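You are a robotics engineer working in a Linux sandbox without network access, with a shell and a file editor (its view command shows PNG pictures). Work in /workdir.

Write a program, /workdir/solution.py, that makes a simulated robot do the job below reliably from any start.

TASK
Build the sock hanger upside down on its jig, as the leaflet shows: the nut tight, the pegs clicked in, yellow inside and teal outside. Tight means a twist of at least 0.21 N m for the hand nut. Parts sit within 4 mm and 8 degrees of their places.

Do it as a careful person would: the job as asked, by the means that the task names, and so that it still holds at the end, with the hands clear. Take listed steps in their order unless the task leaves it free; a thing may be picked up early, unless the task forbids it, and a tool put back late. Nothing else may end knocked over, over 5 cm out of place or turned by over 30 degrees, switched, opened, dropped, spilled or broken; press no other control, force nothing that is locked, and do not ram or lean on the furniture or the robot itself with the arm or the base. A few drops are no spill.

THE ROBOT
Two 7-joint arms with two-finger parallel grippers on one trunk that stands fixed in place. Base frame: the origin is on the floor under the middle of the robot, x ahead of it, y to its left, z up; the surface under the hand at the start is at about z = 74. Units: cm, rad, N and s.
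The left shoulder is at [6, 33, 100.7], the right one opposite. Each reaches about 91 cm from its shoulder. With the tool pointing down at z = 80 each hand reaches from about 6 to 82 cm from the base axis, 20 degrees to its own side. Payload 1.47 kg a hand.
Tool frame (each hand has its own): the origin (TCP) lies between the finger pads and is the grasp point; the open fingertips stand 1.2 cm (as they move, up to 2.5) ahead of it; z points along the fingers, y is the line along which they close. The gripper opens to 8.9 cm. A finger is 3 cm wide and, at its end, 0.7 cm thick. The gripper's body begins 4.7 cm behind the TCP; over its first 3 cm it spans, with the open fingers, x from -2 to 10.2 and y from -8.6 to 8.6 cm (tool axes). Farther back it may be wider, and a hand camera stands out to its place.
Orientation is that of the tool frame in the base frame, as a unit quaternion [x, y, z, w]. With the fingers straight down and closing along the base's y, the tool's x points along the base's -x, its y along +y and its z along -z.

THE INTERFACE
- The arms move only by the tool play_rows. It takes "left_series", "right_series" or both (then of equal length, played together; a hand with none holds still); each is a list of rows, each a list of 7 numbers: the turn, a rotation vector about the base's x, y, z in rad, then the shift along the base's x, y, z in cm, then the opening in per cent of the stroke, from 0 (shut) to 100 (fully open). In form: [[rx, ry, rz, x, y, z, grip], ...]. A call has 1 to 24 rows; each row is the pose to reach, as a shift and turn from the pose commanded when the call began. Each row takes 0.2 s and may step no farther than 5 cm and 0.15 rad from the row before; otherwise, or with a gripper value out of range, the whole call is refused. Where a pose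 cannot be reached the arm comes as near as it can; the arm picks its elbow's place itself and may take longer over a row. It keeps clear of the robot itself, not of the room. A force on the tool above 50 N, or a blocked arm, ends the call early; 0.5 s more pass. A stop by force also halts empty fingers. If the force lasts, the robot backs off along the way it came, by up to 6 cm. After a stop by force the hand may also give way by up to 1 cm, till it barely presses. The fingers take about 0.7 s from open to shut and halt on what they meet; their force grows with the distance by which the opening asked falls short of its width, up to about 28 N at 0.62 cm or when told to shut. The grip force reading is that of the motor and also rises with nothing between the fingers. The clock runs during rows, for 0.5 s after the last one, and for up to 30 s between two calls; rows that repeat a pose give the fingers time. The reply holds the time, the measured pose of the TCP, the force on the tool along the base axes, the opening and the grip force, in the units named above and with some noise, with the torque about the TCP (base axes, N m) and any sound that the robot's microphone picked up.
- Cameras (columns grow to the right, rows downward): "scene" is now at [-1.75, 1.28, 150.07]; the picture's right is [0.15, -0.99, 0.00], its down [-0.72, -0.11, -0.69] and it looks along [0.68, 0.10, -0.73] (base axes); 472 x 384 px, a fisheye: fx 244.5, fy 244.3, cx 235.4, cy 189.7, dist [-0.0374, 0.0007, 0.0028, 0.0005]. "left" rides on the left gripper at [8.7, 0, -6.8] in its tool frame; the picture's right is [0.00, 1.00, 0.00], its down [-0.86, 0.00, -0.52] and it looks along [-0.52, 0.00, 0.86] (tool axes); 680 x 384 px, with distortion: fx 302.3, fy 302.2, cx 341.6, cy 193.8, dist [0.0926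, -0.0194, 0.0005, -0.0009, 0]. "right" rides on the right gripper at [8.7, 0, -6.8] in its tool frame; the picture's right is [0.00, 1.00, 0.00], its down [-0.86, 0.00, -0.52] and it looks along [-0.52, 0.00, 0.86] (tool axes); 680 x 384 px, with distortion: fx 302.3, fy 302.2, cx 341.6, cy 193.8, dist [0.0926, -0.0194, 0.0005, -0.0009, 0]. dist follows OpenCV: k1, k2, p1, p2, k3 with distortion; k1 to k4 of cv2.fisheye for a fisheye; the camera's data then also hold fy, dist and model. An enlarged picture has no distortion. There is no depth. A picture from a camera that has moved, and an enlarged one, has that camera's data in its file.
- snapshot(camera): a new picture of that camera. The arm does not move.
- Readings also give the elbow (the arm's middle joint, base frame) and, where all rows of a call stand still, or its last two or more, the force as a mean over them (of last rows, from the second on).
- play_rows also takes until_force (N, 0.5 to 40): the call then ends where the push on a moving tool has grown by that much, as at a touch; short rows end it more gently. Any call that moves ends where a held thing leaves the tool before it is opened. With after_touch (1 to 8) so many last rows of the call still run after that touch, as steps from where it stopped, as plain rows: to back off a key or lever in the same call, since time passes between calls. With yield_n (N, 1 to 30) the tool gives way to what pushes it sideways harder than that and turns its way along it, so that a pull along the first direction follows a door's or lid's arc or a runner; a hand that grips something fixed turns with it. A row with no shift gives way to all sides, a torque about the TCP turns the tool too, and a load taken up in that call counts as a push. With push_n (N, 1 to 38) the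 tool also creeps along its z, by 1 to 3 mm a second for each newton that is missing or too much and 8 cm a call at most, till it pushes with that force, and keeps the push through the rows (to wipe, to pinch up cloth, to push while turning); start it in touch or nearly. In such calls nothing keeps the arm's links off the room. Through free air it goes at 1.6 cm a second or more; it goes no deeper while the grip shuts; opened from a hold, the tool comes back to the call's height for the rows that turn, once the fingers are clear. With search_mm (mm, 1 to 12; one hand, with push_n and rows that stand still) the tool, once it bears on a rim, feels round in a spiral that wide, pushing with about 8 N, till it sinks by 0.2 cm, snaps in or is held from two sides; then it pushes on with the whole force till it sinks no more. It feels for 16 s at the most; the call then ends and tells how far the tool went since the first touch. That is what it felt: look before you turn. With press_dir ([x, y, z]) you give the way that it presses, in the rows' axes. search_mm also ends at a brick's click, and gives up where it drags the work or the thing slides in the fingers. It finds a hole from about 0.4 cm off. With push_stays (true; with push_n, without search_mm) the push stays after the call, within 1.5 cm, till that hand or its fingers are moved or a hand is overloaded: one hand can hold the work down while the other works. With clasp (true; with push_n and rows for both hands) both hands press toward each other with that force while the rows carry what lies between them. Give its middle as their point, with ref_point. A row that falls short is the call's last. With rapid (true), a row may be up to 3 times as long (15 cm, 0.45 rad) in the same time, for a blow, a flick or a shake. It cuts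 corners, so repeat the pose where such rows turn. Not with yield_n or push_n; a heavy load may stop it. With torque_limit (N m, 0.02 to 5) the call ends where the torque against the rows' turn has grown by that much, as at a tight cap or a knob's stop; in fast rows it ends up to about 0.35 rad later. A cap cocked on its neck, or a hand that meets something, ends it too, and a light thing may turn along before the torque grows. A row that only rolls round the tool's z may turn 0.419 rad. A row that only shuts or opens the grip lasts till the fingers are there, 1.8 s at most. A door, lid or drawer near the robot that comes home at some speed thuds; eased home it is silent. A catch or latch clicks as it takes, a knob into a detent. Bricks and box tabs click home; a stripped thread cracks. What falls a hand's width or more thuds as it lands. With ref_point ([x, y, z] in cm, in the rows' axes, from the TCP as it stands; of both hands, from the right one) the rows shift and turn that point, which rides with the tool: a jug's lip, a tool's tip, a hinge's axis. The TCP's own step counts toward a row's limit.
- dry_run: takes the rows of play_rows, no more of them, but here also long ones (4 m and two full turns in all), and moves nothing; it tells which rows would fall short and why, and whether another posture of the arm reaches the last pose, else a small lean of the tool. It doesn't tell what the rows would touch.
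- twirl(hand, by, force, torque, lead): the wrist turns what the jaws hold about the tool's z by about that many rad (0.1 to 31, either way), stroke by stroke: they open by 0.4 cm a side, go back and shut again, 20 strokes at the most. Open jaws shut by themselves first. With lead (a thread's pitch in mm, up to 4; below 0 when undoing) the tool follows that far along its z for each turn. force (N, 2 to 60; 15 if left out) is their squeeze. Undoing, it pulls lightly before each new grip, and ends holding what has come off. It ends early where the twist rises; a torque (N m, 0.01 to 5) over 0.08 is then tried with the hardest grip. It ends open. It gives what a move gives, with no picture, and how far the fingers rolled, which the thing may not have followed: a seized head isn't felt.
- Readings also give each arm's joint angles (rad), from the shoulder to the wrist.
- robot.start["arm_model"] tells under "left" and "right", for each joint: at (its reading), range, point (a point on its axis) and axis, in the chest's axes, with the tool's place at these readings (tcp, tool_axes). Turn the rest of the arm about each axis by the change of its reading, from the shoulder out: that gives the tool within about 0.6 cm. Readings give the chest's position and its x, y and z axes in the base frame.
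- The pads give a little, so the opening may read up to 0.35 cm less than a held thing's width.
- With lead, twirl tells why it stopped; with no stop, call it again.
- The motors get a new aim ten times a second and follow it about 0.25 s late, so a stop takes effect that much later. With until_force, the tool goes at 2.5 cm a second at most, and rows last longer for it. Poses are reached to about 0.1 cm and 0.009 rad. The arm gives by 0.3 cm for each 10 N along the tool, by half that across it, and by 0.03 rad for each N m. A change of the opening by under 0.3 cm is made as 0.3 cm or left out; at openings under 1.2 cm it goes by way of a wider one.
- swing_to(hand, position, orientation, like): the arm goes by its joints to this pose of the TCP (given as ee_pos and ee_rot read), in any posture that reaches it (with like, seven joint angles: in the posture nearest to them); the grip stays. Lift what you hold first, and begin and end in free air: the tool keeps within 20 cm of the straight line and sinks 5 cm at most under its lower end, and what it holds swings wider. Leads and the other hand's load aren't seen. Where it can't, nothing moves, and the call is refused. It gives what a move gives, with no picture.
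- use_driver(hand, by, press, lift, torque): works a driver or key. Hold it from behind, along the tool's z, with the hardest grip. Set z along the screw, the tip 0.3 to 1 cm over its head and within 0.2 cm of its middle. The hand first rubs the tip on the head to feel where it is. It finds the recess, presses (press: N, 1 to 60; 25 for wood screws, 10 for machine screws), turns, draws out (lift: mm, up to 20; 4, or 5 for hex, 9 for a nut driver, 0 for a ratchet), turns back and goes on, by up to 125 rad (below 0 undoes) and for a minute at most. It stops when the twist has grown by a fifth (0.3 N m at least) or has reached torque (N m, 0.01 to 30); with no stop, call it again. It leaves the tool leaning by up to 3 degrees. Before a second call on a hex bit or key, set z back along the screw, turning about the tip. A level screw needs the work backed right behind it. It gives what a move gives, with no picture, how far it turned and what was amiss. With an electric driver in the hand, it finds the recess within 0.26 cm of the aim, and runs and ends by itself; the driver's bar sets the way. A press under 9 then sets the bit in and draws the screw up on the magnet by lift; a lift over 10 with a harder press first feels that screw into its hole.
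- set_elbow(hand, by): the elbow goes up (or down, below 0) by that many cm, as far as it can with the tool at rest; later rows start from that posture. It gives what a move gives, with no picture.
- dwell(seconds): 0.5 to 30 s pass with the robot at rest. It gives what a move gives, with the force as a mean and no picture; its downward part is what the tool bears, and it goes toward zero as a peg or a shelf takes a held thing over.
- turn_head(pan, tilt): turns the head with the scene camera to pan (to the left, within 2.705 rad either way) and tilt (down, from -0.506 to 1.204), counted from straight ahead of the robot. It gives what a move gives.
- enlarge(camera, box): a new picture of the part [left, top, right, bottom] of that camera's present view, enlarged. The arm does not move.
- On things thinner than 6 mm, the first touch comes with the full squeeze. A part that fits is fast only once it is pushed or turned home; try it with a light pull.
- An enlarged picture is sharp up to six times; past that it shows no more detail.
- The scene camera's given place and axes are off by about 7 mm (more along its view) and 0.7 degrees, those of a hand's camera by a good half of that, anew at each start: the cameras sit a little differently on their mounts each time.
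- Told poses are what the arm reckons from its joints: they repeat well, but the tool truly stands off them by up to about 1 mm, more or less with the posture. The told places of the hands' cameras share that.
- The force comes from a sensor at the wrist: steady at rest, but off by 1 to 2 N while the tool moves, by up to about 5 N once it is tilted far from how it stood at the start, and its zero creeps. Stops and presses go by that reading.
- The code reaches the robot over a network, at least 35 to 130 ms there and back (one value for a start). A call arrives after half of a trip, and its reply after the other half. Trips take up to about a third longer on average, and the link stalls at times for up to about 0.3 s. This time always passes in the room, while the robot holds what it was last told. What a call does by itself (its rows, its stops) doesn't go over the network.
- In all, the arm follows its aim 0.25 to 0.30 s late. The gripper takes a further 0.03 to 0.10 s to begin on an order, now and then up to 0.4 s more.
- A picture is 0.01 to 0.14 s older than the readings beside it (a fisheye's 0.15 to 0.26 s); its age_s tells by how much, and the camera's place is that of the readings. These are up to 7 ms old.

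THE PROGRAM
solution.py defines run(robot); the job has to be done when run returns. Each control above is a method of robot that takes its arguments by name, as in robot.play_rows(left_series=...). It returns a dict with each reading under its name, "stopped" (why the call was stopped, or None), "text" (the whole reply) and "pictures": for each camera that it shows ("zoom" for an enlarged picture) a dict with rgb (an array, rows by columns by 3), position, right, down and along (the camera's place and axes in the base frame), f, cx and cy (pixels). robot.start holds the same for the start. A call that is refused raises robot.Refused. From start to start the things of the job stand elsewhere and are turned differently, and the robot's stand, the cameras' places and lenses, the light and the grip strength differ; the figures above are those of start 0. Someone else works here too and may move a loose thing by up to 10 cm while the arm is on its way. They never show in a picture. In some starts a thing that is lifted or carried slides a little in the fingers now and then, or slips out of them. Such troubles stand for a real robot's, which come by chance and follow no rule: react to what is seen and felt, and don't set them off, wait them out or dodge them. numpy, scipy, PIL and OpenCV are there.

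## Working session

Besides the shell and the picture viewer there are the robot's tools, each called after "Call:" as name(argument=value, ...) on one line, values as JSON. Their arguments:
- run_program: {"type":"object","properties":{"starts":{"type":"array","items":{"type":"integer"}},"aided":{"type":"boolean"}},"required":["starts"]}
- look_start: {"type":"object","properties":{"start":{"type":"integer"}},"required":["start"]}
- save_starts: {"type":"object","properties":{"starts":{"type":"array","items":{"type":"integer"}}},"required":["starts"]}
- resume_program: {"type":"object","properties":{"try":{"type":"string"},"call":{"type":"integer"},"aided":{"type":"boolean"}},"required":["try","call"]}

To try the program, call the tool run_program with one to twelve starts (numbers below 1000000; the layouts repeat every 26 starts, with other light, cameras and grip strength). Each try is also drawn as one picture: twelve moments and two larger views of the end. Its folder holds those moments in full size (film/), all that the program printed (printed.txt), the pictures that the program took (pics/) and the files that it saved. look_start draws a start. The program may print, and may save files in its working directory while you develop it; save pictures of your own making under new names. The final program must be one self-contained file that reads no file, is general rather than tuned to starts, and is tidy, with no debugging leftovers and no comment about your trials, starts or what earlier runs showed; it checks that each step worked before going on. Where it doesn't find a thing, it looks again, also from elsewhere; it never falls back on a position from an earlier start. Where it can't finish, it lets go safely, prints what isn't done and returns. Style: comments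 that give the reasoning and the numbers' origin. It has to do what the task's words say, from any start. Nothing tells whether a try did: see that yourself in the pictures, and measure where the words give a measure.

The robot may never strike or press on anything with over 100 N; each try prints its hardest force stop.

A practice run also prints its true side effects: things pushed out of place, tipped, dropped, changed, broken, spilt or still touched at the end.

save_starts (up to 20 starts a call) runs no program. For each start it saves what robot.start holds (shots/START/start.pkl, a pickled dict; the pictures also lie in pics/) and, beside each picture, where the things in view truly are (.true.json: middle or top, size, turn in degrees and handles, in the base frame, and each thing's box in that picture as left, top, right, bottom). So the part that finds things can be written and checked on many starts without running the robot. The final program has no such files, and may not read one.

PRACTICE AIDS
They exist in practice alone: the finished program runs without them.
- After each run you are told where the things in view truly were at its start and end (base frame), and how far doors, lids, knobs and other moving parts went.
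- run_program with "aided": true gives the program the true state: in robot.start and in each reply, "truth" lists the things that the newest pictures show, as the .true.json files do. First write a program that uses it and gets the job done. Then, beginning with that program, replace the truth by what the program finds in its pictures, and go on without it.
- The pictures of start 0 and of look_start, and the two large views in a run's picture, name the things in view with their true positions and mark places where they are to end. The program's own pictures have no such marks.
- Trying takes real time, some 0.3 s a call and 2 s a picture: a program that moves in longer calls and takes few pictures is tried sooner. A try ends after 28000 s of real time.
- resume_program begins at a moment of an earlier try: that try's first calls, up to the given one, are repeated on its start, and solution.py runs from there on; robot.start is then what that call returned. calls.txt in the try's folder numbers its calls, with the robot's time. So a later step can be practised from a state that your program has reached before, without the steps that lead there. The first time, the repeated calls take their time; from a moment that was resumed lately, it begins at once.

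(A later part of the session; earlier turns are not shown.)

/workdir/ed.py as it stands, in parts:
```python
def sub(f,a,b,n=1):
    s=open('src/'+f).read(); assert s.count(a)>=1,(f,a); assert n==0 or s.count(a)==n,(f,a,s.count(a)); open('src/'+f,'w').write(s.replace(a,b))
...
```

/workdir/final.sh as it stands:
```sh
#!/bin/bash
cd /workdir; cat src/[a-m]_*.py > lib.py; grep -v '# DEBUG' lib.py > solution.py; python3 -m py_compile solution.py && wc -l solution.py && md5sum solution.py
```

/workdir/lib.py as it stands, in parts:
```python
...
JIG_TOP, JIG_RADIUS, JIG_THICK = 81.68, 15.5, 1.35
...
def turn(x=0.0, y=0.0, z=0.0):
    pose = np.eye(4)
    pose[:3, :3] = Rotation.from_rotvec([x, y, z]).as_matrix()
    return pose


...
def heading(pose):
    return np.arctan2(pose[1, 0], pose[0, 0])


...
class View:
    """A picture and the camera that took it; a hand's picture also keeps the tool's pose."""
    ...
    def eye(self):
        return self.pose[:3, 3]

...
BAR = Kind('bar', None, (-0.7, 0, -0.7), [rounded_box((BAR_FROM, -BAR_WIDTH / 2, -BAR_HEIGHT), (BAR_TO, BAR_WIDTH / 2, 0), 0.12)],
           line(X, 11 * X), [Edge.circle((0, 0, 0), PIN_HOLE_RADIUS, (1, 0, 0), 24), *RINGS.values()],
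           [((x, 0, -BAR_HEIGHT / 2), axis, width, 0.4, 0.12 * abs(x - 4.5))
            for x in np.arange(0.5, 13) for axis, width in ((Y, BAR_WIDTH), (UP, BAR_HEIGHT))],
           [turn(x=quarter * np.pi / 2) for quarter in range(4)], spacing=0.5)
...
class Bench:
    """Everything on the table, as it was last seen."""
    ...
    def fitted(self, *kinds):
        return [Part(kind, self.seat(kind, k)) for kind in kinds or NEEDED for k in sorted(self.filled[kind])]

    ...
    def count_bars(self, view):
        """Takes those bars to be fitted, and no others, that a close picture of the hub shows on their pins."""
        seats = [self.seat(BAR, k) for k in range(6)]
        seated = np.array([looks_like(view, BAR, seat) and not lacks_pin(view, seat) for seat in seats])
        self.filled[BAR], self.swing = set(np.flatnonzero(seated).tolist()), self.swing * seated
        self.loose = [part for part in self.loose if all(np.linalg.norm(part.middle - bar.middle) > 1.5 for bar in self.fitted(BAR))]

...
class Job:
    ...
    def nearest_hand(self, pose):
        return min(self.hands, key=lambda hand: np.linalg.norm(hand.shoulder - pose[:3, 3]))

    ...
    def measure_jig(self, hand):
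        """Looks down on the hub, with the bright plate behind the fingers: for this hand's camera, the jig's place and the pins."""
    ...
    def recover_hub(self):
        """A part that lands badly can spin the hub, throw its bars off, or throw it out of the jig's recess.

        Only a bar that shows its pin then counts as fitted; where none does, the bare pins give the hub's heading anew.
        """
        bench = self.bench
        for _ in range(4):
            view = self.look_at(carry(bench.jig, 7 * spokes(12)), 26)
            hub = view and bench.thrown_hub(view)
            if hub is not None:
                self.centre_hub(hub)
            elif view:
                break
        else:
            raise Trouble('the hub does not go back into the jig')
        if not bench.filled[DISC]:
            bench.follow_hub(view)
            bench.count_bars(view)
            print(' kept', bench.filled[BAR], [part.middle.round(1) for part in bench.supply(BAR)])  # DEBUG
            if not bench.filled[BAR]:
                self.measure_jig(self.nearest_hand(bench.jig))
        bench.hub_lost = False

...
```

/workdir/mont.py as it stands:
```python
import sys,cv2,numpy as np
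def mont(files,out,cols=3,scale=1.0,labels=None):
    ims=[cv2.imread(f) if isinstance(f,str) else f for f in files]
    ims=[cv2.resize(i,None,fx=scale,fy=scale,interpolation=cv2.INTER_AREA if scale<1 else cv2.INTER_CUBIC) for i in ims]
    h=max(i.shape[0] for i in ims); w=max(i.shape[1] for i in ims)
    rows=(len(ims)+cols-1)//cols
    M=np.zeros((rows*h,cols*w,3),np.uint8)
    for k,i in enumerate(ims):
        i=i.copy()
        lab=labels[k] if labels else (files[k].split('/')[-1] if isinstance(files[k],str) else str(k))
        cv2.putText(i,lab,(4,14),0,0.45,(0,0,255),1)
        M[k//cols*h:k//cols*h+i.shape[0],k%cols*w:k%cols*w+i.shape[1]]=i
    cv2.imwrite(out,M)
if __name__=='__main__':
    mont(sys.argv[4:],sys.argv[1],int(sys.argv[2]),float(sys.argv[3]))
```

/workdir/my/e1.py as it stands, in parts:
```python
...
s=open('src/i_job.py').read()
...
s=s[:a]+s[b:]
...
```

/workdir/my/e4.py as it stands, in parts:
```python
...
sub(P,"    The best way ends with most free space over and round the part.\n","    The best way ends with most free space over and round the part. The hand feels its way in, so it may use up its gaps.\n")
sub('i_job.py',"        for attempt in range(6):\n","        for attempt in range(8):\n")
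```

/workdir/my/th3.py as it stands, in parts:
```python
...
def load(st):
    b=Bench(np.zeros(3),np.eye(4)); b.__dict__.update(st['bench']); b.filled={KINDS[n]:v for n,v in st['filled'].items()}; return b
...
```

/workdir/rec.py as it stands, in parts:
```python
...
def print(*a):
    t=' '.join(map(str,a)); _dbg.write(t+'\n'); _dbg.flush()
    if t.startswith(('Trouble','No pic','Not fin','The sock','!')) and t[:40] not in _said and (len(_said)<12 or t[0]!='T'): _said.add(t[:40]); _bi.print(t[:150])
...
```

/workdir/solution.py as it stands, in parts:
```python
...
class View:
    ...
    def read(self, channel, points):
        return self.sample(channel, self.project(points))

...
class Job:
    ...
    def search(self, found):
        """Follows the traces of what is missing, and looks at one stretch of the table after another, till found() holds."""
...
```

```bash
cd /workdir && cut -c1-170 runs/049_start308/dbg.txt | head -120; cat my/mont.py
```

```text
@ 73 bar cpu 1
 after False [ 45.9  -11.04] 32.4 sag 0.03 swing [0. 0. 0. 0. 0. 0.]
Trouble: the bar is not on its pin
 inspect True [] [] 32.9 [0. 0. 0. 0. 0. 0.]
 thrown? [ 0.05 -1.2 ] [0.82]
 stud 0.94 [ 0.25 -0.05  0.23] -0.015355158791550139
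 drawn [0.01346848 0.02822183 6.19      ] [ 0.  -0.2 -0.2] None
 felt in [-0.22653152 -0.21177817  5.7       ] [-1.54 -0.63  4.42] stopped in row 2 (right hand): it sank and bears again, or is held from two sides; the commanded pose i
 thrown? [0.09 0.04] [0.92]
 kept {0} [array([ 57.8, -32.2,  74.7]), array([65.2, -9. , 74.7]), array([34.4, 14.4, 74.7]), array([ 55.9, -20.1,  82.4]), array([44.6, -2. , 82.4])]
@ 96 bar cpu 11
pick bar right [ 55.8  -20.02  82.38] -146.0 lean 0.00 open 2.9 cost 0.0 seat 3 t 194.8
 hold [-0.03 -0.   -0.02] [-0.     0.003 -0.001] [1.   1.   0.79 1.  ] True 1.19
 aim [-0.01 -0.03  0.07] [-0.002  0.006 -0.003] hub [ 46.   -11.08] 32.9 sag 0.00
 down 1.19 [ 0.3 -0.2  0.5] None
 search 0.04 [0.21, -0.3, -1.1] ): it sank and bears again, or is held from two sides; the com
 after True [ 46.09 -11.03] 34.8 sag 0.03 swing [ 0.  0.  0. -0.  0.  0.]
Trouble: the bar is not on its pin
 inspect True [] [] 34.3 [ 0.  0.  0. -0.  0.  0.]
 thrown? [0.08 0.09] [0.88]
 kept set() [array([65.2, -9. , 74.7]), array([ 58. , -32.3,  74.7]), array([34.4, 14.4, 74.7]), array([44.5, -2. , 82.4]), array([53. , -5.9, 83. ]), array([ 39. , -16.2
jig right [ 46.15 -11.05  81.65] [0.6  0.87]
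heading 14.0 [ 0.1   0.08 -0.09]
@ 120 bar cpu 21
pick bar right [ 38.9  -16.15  82.38] -147.2 lean 0.00 open 2.9 cost 0.0 seat 3 t 233.1
 hold [ 0.02 -0.01 -0.13] [-0.001 -0.    -0.002] [1.   1.   0.64] True 1.19
 aim [-0.16  0.03 -0.11] [-0.003 -0.002 -0.004] hub [ 46.03 -11.02] 14.0 sag -0.02
 down 0.10 [ 0.3 -0.2  0.2] None
 after True [ 46.07 -10.99] 13.9 sag -0.01 swing [0. 0. 0. 0. 0. 0.]
@ 134 bar cpu 23
pick bar right [53.23 -5.85 82.98] 30.7 lean 0.15 open 2.9 cost 0.3 seat 0 t 255.9
 hold [0.06 0.02 0.05] [-0.001 -0.011  0.008] [0.97 0.67 1.   1.  ] False 1.19
 aim [-0.13 -0.2   0.07] [-0.    -0.012  0.011] hub [ 46.06 -11.07] 13.9 sag -0.02
 down 1.11 [-0.2 -0.9  0.2] None
 search 1.05 [0.04, 0.15, -0.03] 
 hold [-0.34 -0.01 -0.04] [ 0.003 -0.033 -0.009] [0.77 0.04 1.   0.17] False 1.19
 aim [0.22 0.05 0.08] [ 0.006 -0.03  -0.013] hub [ 46.07 -11.07] 13.9 sag 0.02
 down 1.74 [-0.1 -1.   0.3] None
 hold [-0.12 -0.02  0.01] [-0.002 -0.181  0.002] [0.94 0.9  1.   1.  ] True 1.19
 hold [ 0.   -0.    0.09] [ 0.    -0.062 -0.   ] [0.97 1.   1.   1.  ] True 1.19
 aim [-0.13  0.1   0.03] [-0.049 -0.04  -0.001] hub [ 46.04 -11.05] 13.9 sag -0.02
 down 1.84 [ 0.1 -0.3  0.4] None
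 hold [-0.  0.  0.] [ 0.    -0.007 -0.   ] [0.97 1.   1.   1.  ] True 1.19
 aim [-0.02  0.09 -0.04] [-0.006 -0.007 -0.001] hub [ 46.02 -11.05] 13.9 sag -0.03
 down 1.87 [-0.6 -0.5  0.9] None
Trouble: the bar does not go on
 hold [-0.  0.  0.] [-0.    -0.003  0.   ] [0.97 1.   1.   1.  ] True 1.19
 aim [ 0.01 -0.02 -0.01] [-0.005 -0.002  0.005] hub [ 46.02 -11.05] 13.9 sag -0.03
 down 0.15 [-0.4  1.1  1. ] None
 inspect True [] [] 11.4 [0. 0. 0. 0. 0. 0.]
 thrown? [ 0.22 -0.99] [0.81]
 stud 0.94 [ 0.07 -0.15 -0.09] 0.05158520062991556
 drawn [-0.0122278   0.06153827  6.1769404 ] [ 0.  -0.2 -0.2] None
 felt in [ 0.1377722  -0.01846173  5.7269404 ] [0.04 0.24 4.55] stopped in row 2 (right hand): it sank and bears again, or is held from two sides; the commanded pose is n
 thrown? [-0.06  0.  ] [0.97]
 kept set() [array([65.3, -9.3, 74.7]), array([ 57.9, -32.4,  74.7]), array([34.3, 14.3, 74.7]), array([24.7, 21.9, 74.7]), array([ 49.3, -23.4,  82.4]), array([44.5, -2.
jig right [ 46.15 -11.05  81.77] [0.67 0.86]
heading 27.0 [ 0.1   0.08 -0.14]
@ 201 bar cpu 48
pick bar right [ 49.24 -23.34  82.38] -75.0 lean 0.00 open 2.9 cost 0.0 seat 4 t 380.8
 hold [ 0.03 -0.01 -0.03] [-0.     0.     0.001] [0.82 1.   0.4  0.56] True 1.19
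 aim [-0.1   0.08  0.02] [ 0.004  0.001 -0.001] hub [ 46.07 -10.93] 27.0 sag 0.11
 down 1.17 [0.  0.  0.1] None
 search -0.01 [-0.2, -0.2, -1.17] ): it sank and bears again, or is held from two sides; the com
 after True [ 46.04 -11.02] 26.6 sag 0.08 swing [0. 0. 0. 0. 0. 0.]
@ 216 bar cpu 50
pick bar right [44.43 -1.99 82.38] -18.7 lean 0.00 open 3.1 cost 0.7 seat None t 407.6
 hold [-0.06 -0.01 -0.07] [ 0.    -0.005 -0.001] [0.9] False 1.4
 aim [ 0.1   0.07 -0.06] [-0.004 -0.004 -0.005] hub [ 46.04 -11.02] 26.6 sag 0.08
 down 0.08 [ 0.5 -1.1  0.5] None
@ 231 bar cpu 53
pick bar right [ 59.44 -12.12  82.38] -2.3 lean 0.00 open 2.9 cost 0.0 seat 0 t 430.7
 hold [ 0.02 -0.01 -0.07] [-0.001  0.006  0.001] [0.86 1.   1.   1.  ] True 1.19
 aim [ 0.1  -0.11 -0.1 ] [-0.004  0.009 -0.008] hub [ 46.12 -11.06] 26.0 sag 0.05
 down 0.08 [ 0.2 -0.5  0.7] None
 after True [ 46.13 -11.06] 25.9 sag 0.02 swing [ 0.  0.  0.  0. -0.  0.]
@ 246 bar cpu 55
pick bar right [34.34 14.44 74.7 ] 52.3 lean 0.00 open 2.9 cost 0.0 seat 5 t 451.6
 hold [-0.03 -0.   -0.03] [-0.001  0.004 -0.002] [0.83 0.96 1.   1.  ] True 1.19
 aim [-0.06 -0.06  0.05] [0.008 0.005 0.003] hub [ 46.07 -11.11] 26.2 sag 0.05
 down 0.08 [ 0.1 -0.1  0.2] None
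 after True [ 46.07 -11.09] 26.4 sag 0.06 swing [-0.4  0.   0.   0.   0.   0.1]
@ 260 bar cpu 56
pick bar right [65.23 -9.21 74.7 ] -115.9 lean 0.15 open 2.2 cost 1.2 seat 3 t 475.1
 hold [ 0.04 -0.   -0.01] [ 0.     0.027 -0.   ] [0.88 1.   1.   1.  ] True 1.19
 aim [ 0.08 -0.06  0.02] [-0.011  0.026  0.007] hub [ 46.09 -11.04] 26.6 sag 0.07
 down 0.09 [0.2 0.2 0.8] None
 after True [ 46.12 -11.05] 26.6 sag 0.06 swing [-0.4  0.   0.  -0.   0.   0.1]
@ 274 bar cpu 58
pick bar right [ 58.08 -32.28  74.7 ] 21.1 lean 0.00 open 3.1 cost 0.4 seat None t 532.2
 hold [-0.02  0.    0.  ] [-0.    -0.026  0.001] [0.9] False 1.4
 aim [-0.08  0.01 -0.03] [-0.006 -0.01   0.025] hub [ 46.12 -11.05] 26.6 sag 0.06
 down 0.05 [0.7 2.4 1.1] None
@ 303 bar cpu 67
pick bar right [32.94 -9.78 82.38] -2.5 lean 0.00 open 2.9 cost 0.0 seat 2 t 563.0
 hold [-0.   -0.01 -0.07] [-0.001 -0.007  0.   ] [1.   1.   0.71] True 1.19
 aim [-0.06 -0.09 -0.08] [-0.004 -0.01   0.003] hub [ 46.07 -11.1 ] 26.7 sag 0.09
 down 0.01 [ 0.1 -0.3  0.3] None
 after True [ 46.12 -11.12] 26.6 sag 0.10 swing [-0.4  0.   0.  -0.   0.   0.1]
@ 319 bar cpu 70
pick bar right [ 78.54 -49.96  74.7 ] -178.3 lean 0.00 open 3.1 cost 1.0 seat None t 629.5
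 hold [-0.01  0.    0.06] [-0.    -0.026  0.01 ] [0.62] False 1.19
 aim [-0.09  0.06  0.01] [-0.001 -0.003  0.024] hub [ 46.12 -11.12] 26.6 sag 0.10
 down -0.02 [0.2 2.2 0.8] None
@ 355 bar cpu 88
pick bar left [33.12 -9.57 82.38] -2.1 lean 0.00 open 3.1 cost 0.4 seat None t 721.1
 hold [ 0.06 -0.    0.08] [ 0.    -0.045 -0.005] [1.] False 1.4
 aim [-0.04  0.2   0.01] [-0.019 -0.012  0.031] hub [ 46.12 -11.12] 26.6 sag 0.03
 down 0.19 [ 1.5 -0.5  0.6] None
@ 395 bar cpu 112
pick bar left [40.39  1.06 82.38] 115.6 lean 0.00 open 2.9 cost 0.0 seat 1 t 775.5
 hold [-0.06  0.    0.01] [ 0.     0.002 -0.008] [0.82 1.   0.81] True 1.19
 aim [-0.05 -0.07  0.01] [ 0.006  0.001 -0.008] hub [ 46.05 -11.09] 26.7 sag 0.04
 down 0.01 [-0.1  0.1  0.1] None
 after True [ 46.05 -11.11] 26.7 sag 0.05 swing [-0.4 -0.2  0.1 -0.   0.   0.1]
 inspect True [] [0, 1, 2, 3, 4, 5] 26.7 [-0.7 -0.4  0.  -0.   0.1  0.2]
@ 428 disc cpu 121
pick disc right [ 36.73 -58.46  74.8 ] 0.0 lean 0.00 open 4.7 cost 0.0 seat 0 t 804.6
 hold [-0.09 -0.    0.06] [0.003 0.015 0.   ] [0.96 1.  ] True 3.01
 hold2 -0.08 [1. 1.]
import sys,glob,cv2,numpy as np,os
run,lo,hi=sys.argv[1],int(sys.argv[2]),int(sys.argv[3]); step=int(sys.argv[4]) if len(sys.argv)>4 else 1
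fs=sorted((int(os.path.basename(f).split('_')[0]),f) for f in glob.glob(f'runs/{run}/pics/*.png') if 'scene' not in f)
fs=[(n,f) for n,f in fs if lo<=n<=hi][::step][:20]
tiles=[]
for n,f in fs:
    im=cv2.resize(cv2.imread(f),(425,240),interpolation=cv2.INTER_AREA); cv2.putText(im,os.path.basename(f)[:-4],(4,16),0,0.55,(0,0,255),2); tiles.append(im)
while len(tiles)%4: tiles.append(0*tiles[0])
cv2.imwrite('my/mont.png',np.vstack([np.hstack(tiles[i:i+4]) for i in range(0,len(tiles),4)]))
```

```bash
cd /workdir && ls runs/049_start308/pics | grep png | tr '\n' ' ' | cut -c1-900; sed -n 130,175p runs/049_start308/calls.txt | cut -c1-170; python3 my/mont.py 049_start308 90 185
```

```text
094_left.png 096_left.png 098_left.png 101_left.png 103_left.png 105_left.png 120_right.png 122_right.png 130_right.png 137_right.png 139_right.png 141_right.png 145_right.png 147_right.png 149_right.png 157_right.png 162_right.png 165_right.png 167_right.png 174_right.png 182_right.png 187_right.png 190_right.png 196_right.png 203_right.png 209_right.png 211_right.png 213_right.png 215_right.png 217_right.png 220_right.png 222_right.png 224_right.png 234_right.png 237_right.png 239_right.png 246_right.png 253_right.png 255_right.png 262_right.png 269_right.png 271_right.png 279_right.png 285_right.png 287_right.png 294_right.png 300_right.png 302_right.png 309_right.png 314_right.png 317_right.png 321_left.png 325_right.png 329_right.png 332_right.png 339_right.png 346_right.png 349_right.png 357_right.png 363_right.png 366_right.png 368_right.png 370_right.png 372_right.png 374_right.p
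130 246.2 s play_rows
131 248.6 s play_rows
132 249.8 s play_rows
133 251.3 s play_rows
134 251.4 s snapshot
135 253.7 s play_rows
136 253.8 s snapshot
137 255.9 s play_rows
138 256.0 s snapshot
139 259.3 s play_rows
140 260.5 s play_rows
141 261.2 s play_rows
142 262.2 s play_rows
143 263.6 s play_rows
144 265.5 s play_rows
145 265.6 s snapshot
146 266.6 s play_rows
147 268.2 s play_rows
148 285.4 s play_rows
149 286.7 s play_rows
150 287.7 s play_rows
151 287.7 s snapshot
152 288.8 s play_rows
153 289.8 s play_rows
154 290.9 s play_rows
155 291.9 s play_rows
156 291.9 s snapshot
157 295.2 s play_rows
158 297.2 s play_rows
159 297.2 s snapshot
160 298.3 s play_rows
161 299.2 s play_rows
162 300.4 s play_rows
163 301.4 s play_rows
164 301.4 s snapshot
165 302.4 s play_rows
166 303.4 s play_rows
167 304.6 s play_rows
168 306.3 s play_rows
169 308.3 s play_rows
170 310.3 s play_rows
171 310.4 s snapshot
172 311.6 s play_rows
173 313.6 s play_rows
174 314.7 s play_rows
175 316.3 s play_rows
```

View /workdir/my/mont.png

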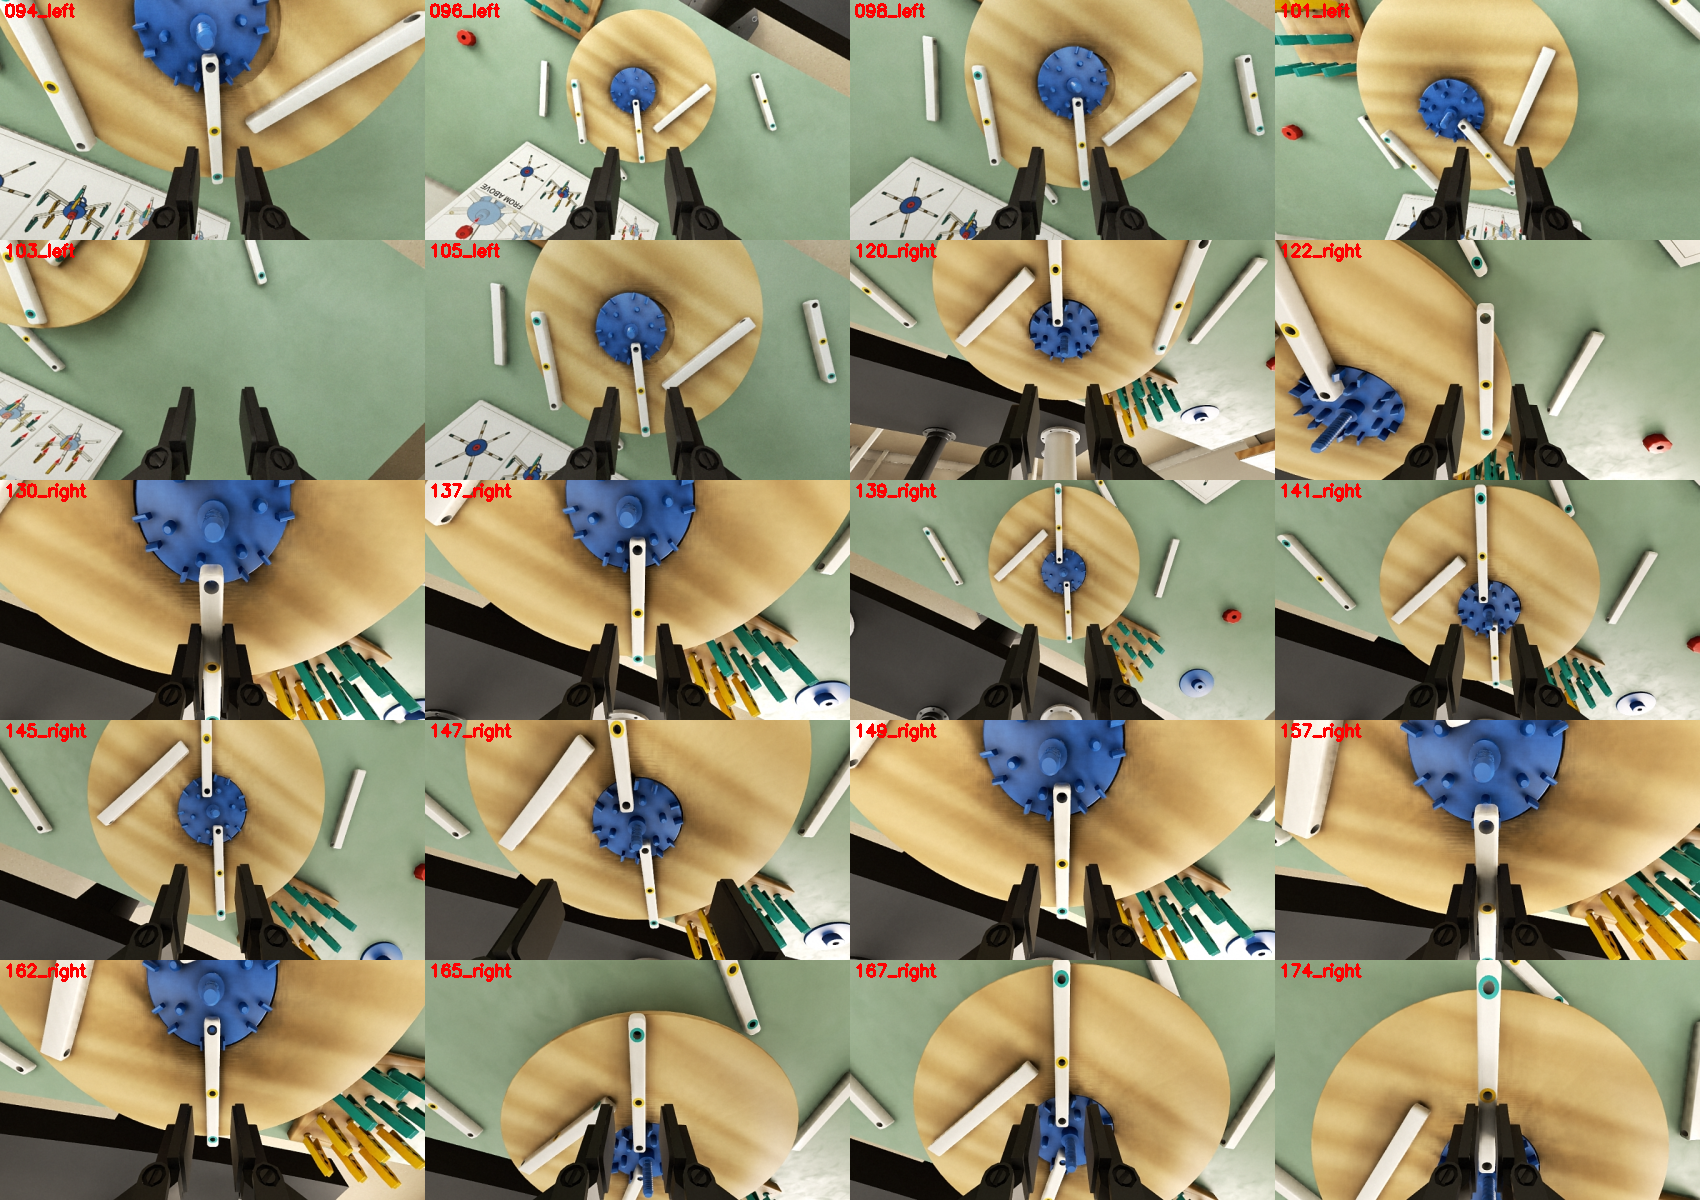

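```bash
cd /workdir && python3 - <<'E'
from ed import *
sub('i_job.py','''        Only a bar that shows its pin then counts as fitted; where none does, the bare pins give the hub's heading anew.
''','''        Only a bar that shows its pin then counts as fitted. One or two may just chance to lie like that,
        so with fewer than three the bare pins give the hub's heading.
''')
sub('i_job.py','''            if not bench.filled[BAR]:
                self.measure_jig(self.nearest_hand(bench.jig))
''','''            if len(bench.filled[BAR]) < 3:
                self.measure_jig(self.nearest_hand(bench.jig))
                bench.count_bars(view)
''')
E
cat src/[a-m]_*.py > lib.py; sed -n '/^def hub_heading/,/^$/p;/^def rims/,/^$/p' lib.py; sed -n '/    def look(/,/^$/p;/    def calibrate(/,/^$/p' lib.py; sed -n '/^class View/,/    def /p' lib.py; sed -n '/^class View/,+32p' lib.py; cat mock.py | head -40
```

```text
def rims(view, pose):
    """The edge of the jig's opening, and that of its plate where the plate's side is turned away."""
    outward = ((carry(pose, JIG_RIM.points) - view.eye) * (JIG_RIM.outward @ pose[:3, :3].T)).sum(1) > 0
    return [edge.only(view.shows(carry(pose, edge.points))) for edge in (HUB_RIM, JIG_RIM.only(outward))]

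def hub_heading(view, centre):
    """The heading of one of the six pins: pins and ribs are the only places where the blue plate is not plain."""
    marks = np.vstack([grid([3.8, 4.0, 4.2, 4.4], [-0.9, -0.7, 0.7, 0.9], [0.3, 0.6, 0.9]),
                       barrel(0.3, 0.4, PIN_HEIGHT - 0.15, 12) + PIN_CIRCLE * X])
    angles = np.arange(720) * np.pi / 360
    blue = cv2.GaussianBlur(view.logs[2], (0, 0), 0.04 * view.focal[0] / np.linalg.norm(view.eye - centre))
    steep = np.hypot(*np.gradient(blue)) * cv2.erode((view.tint('blue') > 0.5).astype(np.float32), np.ones((7, 7)))
    score = view.read(steep, carry(shift(*centre) @ turns(angles[:, None] * UP), marks)).mean(1)
    return angles[gaussian_filter1d(score.reshape(6, 120).sum(0), 3, mode='wrap').argmax()]

    def look(self):
        return View(self.robot.snapshot(camera=self.side)['pictures'][self.side], self.pose, self.mount, self.width)

    def calibrate(self):
        """Finds how the camera truly sits on the hand, by the dark outline of the wide open fingers; gives the view, or None."""
        picture = self.robot.snapshot(camera=self.side)['pictures'][self.side]
        view = View(picture)
        view.pose = CAMERA_MOUNT
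        # The mounts are said to be off by about 0.4 cm, more along the view, and 0.4 degrees.
        seen, shares = fit([view], lambda view, pose: FINGER_EDGES, np.eye(4), [0.25, 0.25, 0.45, 0.005, 0.005, 0.005],
                           (1.0, 0.4, 0.15, 0.08), CAMERA_MOUNT)
        if shares.mean() < 0.7:
            return None
        self.mount = inverse(seen) @ CAMERA_MOUNT
        return View(picture, self.pose, self.mount, self.width)

class View:
    """A picture and the camera that took it; a hand's picture also keeps the tool's pose."""

    def __init__(self, picture, tool=None, mount=None, opening=STROKE):
class View:
    """A picture and the camera that took it; a hand's picture also keeps the tool's pose."""

    def __init__(self, picture, tool=None, mount=None, opening=STROKE):
        self.rgb = np.asarray(picture['rgb'], np.float32)
        self.logs = np.moveaxis(np.log(self.rgb + 10), -1, 0).copy()
        self.channels = {}
        self.focal = np.array([picture['f'], picture.get('fy', picture['f'])], float)
        self.centre = np.array([picture['cx'], picture['cy']], float)
        self.fisheye = picture.get('model') == 'fisheye'
        self.dist = np.array(picture.get('dist', np.zeros(5)), float)
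        self.pose = np.eye(4)
        self.pose[:3, :3] = Rotation.from_matrix(np.column_stack([picture[k] for k in ('right', 'down', 'along')])).as_matrix()
        self.pose[:3, 3] = picture['position']
        self.tool, self.hidden = None, np.zeros(self.rgb.shape[:2], np.float32)
        if tool is not None:
            # The camera's axes are told to more digits than the tool's, and they ride with it.
            self.tool = self.pose @ inverse(CAMERA_MOUNT)
            self.tool[:3, 3] = tool[:3, 3]
            self.pose = self.tool @ mount
            self.hidden = self.cover([carry(self.tool, piece) for piece in finger_pieces(opening)])

    @property
    def eye(self):
        return self.pose[:3, 3]

    def project(self, points, camera=None):
        """Pixels of points; far outside the picture for what lies behind or beside the lens."""
        camera = self.pose if camera is None else camera
        local = (np.asarray(points, float) - camera[:3, 3]) @ camera[:3, :3]
        flat = local[..., :2] / np.maximum(local[..., 2:], 1e-3)
        square = np.maximum((flat ** 2).sum(-1, keepdims=True), 1e-12)
        if self.fisheye:
from dev import *
import types,time,sys
lay=pickle.load(open('my/lay.pkl','rb')); sc=pickle.load(open('my/scene.pkl','rb'))
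def bench_of(s,hd=0.3):
    st=pickle.load(open(f'shots/{s}/start.pkl','rb')); rb=types.SimpleNamespace(start=st)
    hub,lf=sc[s]; hub=np.r_[hub[:2]-[.3,0],JIG_TOP]; B=Bench(hub,lf); B.hub=B.hub@turn(z=hd); B.slots=[]; pegs=[]
    for t in lay[s][1]:
        c=np.array(t['centre']); p=shift(*c)@turn(z=np.radians(t['yaw']))
        if 'arm' in t['name']: B.loose.append(Part(BAR,p@shift(-6.2,0,.7)))
        elif 'disc' in t['name']: B.loose.append(Part(DISC,p@shift(z=.8)))
        elif 'nut' in t['name']: B.loose.append(Part(NUT,p@shift(z=.7)))
        elif 'peg' in t['name']: pegs.append((p@shift(z=-3.6),t['name'].split()[0]))
    best=None
    for f in (0,np.pi):
        for sl,n in rack_slots():
            if n!=pegs[0][1]: continue
            R=pegs[0][0]@turn(z=f)@inverse(sl)
            e=sum(min(distance(R@q,p) for q,m in rack_slots() if m==k) for p,k in pegs)
            if best is None or e<best[0]: best=e,R
    B.rack=best[1]; B.rack[2,3]=PEG_IN_RACK; B.slots=rack_slots(); B.rack_lost=False
    return [Hand(rb,'left'),Hand(rb,'right')],B
if __name__=='__main__':
  for s in map(int,sys.argv[1:]):
    hands,B=bench_of(s,0.3+s); o=[]; t0=time.time()
    for kind in NEEDED:
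        while B.lacking(kind) and B.supply(kind):
            t=time.time()
            P=plan_next(B,hands,B.supply(kind),())
            if P is None: o.append(f'!!{kind.name}x{len(B.supply(kind))}'); break
            B.take(P.part); g=P.grasp; P.hand.pose=shift(z=6)@P.target.pose@inverse(g.held)
            for h in hands: h.parked=h is not P.hand
            lean=np.arccos(min(1,-g.tool[2,2])); sw=np.linalg.norm(turn_between(g.tool@g.held,P.part.pose)); aside=np.linalg.norm((P.way_out[1]-g.tool)[:2,3])
            x=inverse(g.held)@[0,0,2.5,1]
            o.append(kind.name[0]+P.hand.side[0].upper()+(f'l{lean:.2f}' if lean>.01 else '')+(f's{sw:.1f}' if sw>.01 else '')+(f'a{aside:.0f}' if aside>.01 else '')+('X' if abs(g.held[1,1])<.5 and 'peg' in kind.name else '')+('>rest' if P.target.seat is None else '*' if 'peg' in kind.name and abs(np.sin(heading(P.target.pose)-heading(B.hub)-P.target.seat*np.pi/3))>.1 else '')+(f'({time.time()-t:.0f}s)' if time.time()-t>3 else ''))
            if P.target.seat is None: B.loose.append(Part(kind,P.target.pose))
            else: B.filled[kind].add(P.target.seat)
    print(s,' '.join(o),'%.0fs'%(time.time()-t0),flush=True)
```

```bash
cd /workdir && cat > my/t_count.py <<'E'
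import sys; sys.path.insert(0,'/workdir')
from lib import *
import pickle
log=pickle.load(open('runs/049_start308/log.pkl','rb')); states=pickle.load(open('runs/049_start308/states.pkl','rb'))
st=pickle.loads(states[96]); base=72
mount=st['hands'][0][0]
snaps=[(i+base,k['camera']) for i,(n,k,r) in enumerate(log) if n=='snapshot']
print([s for s in snaps if 85<s[0]<135])
def view_at(call):
    n,k,r=log[call-base]; side=k['camera']
    m=next(rr for nn,kk,rr in log[call-base::-1] if side+'_ee_pos' in rr)
    tool=np.eye(4); tool[:3,:3]=Rotation.from_quat(m[side+'_ee_rot']).as_matrix(); tool[:3,3]=m[side+'_ee_pos']
    return View(r['pictures'][side],tool,st['hands'][side=='left'][0],m[side+'_grip_width'])
for call,_ in snaps:
    if 93<call<135:
        v=view_at(call); out=[]
        for hd in (32.9,14.0):
            b=Bench(np.array([46.05,-11.05,JIG_TOP]),np.eye(4)); b.hub=b.jig@turn(z=np.radians(hd)); b.count_bars(v); out.append((hd,b.filled[BAR]))
        print(call,out)
E
python3 my/t_count.py
```

```text
[(96, 'right'), (98, 'right'), (105, 'right'), (111, 'right'), (113, 'right'), (115, 'right'), (118, 'right'), (120, 'right'), (122, 'right'), (129, 'right'), (134, 'right')]
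96 [(32.9, {0}), (14.0, set())]
98 [(32.9, {3}), (14.0, set())]
105 [(32.9, set()), (14.0, set())]
111 [(32.9, set()), (14.0, set())]
113 [(32.9, set()), (14.0, set())]
115 [(32.9, {3}), (14.0, set())]
118 [(32.9, set()), (14.0, set())]
120 [(32.9, set()), (14.0, set())]
122 [(32.9, set()), (14.0, set())]
129 [(32.9, set()), (14.0, set())]
134 [(32.9, set()), (14.0, {3})]
```

```bash
cd /workdir && ./final.sh && python3 - <<'E'
import re,ast,collections
s=open('solution.py').read()
print('triple blanks',len(re.findall(r'\n\n\n\n',s)),'debug',s.count('DEBUG'),'prints',[l.strip()[:70] for l in s.splitlines() if 'print(' in l])
t=ast.parse(s)
names=collections.Counter(re.findall(r'[A-Za-z_]\w*',s))
defs=[n.name for n in ast.walk(t) if isinstance(n,(ast.FunctionDef,ast.ClassDef))]+[x.id for n in t.body if isinstance(n,ast.Assign) for tt in n.targets for x in ast.walk(tt) if isinstance(x,ast.Name)]
print('unused',[d for d in defs if names[d]<2])
print('longest',max(map(len,s.splitlines())))
print([l for l in s.splitlines() if re.search(r'\b(open\(|pickle|truth|trial|earlier run|start \d)',l)])
E
python3 -m pyflakes solution.py 2>&1 | head; cp solution.py my/final_050.py; rm -rf my/src_050; cp -r src my/src_050; diff my/final_048.py solution.py | grep -c '^[<>]'
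```

```text
2528 solution.py
00a5da29f9c6e588f6c56ff750c957cd  solution.py
triple blanks 0 debug 0 prints ["print('No picture from there:', trouble)", "print('Trouble:', trouble)", "print('Trouble:', trouble)", "print('The sock hanger is built.')", "print(f'Not finished: {trouble}. Still to be fitted:', ', '.join(f'{co"]
unused []
longest 160
['        trials = best + grid(*[np.arange(-count, count + 1) for count in counts]) * [step, step, step / 25]', '        poses = np.tile(shift(z=TABLE), (len(trials), 1, 1))', '        poses[:, :2, 3], poses[:, :3, :3] = trials[:, :2], Rotation.from_rotvec(trials[:, 2:] * UP).as_matrix()', '        best = trials[score.argmax()]', '    trials = grid(np.arange(-7, 7.1, 0.2), [-0.5, -0.25, 0, 0.25, 0.5], [-0.05, 0, 0.05])', '    poses = np.vstack([frame @ shifts(trials * [1, 1, 0]) @ turns(trials[:, 2:] * UP) @ inverse(frame) @ pose for pose in poses])']
python3.13: No module named pyflakes
84
```

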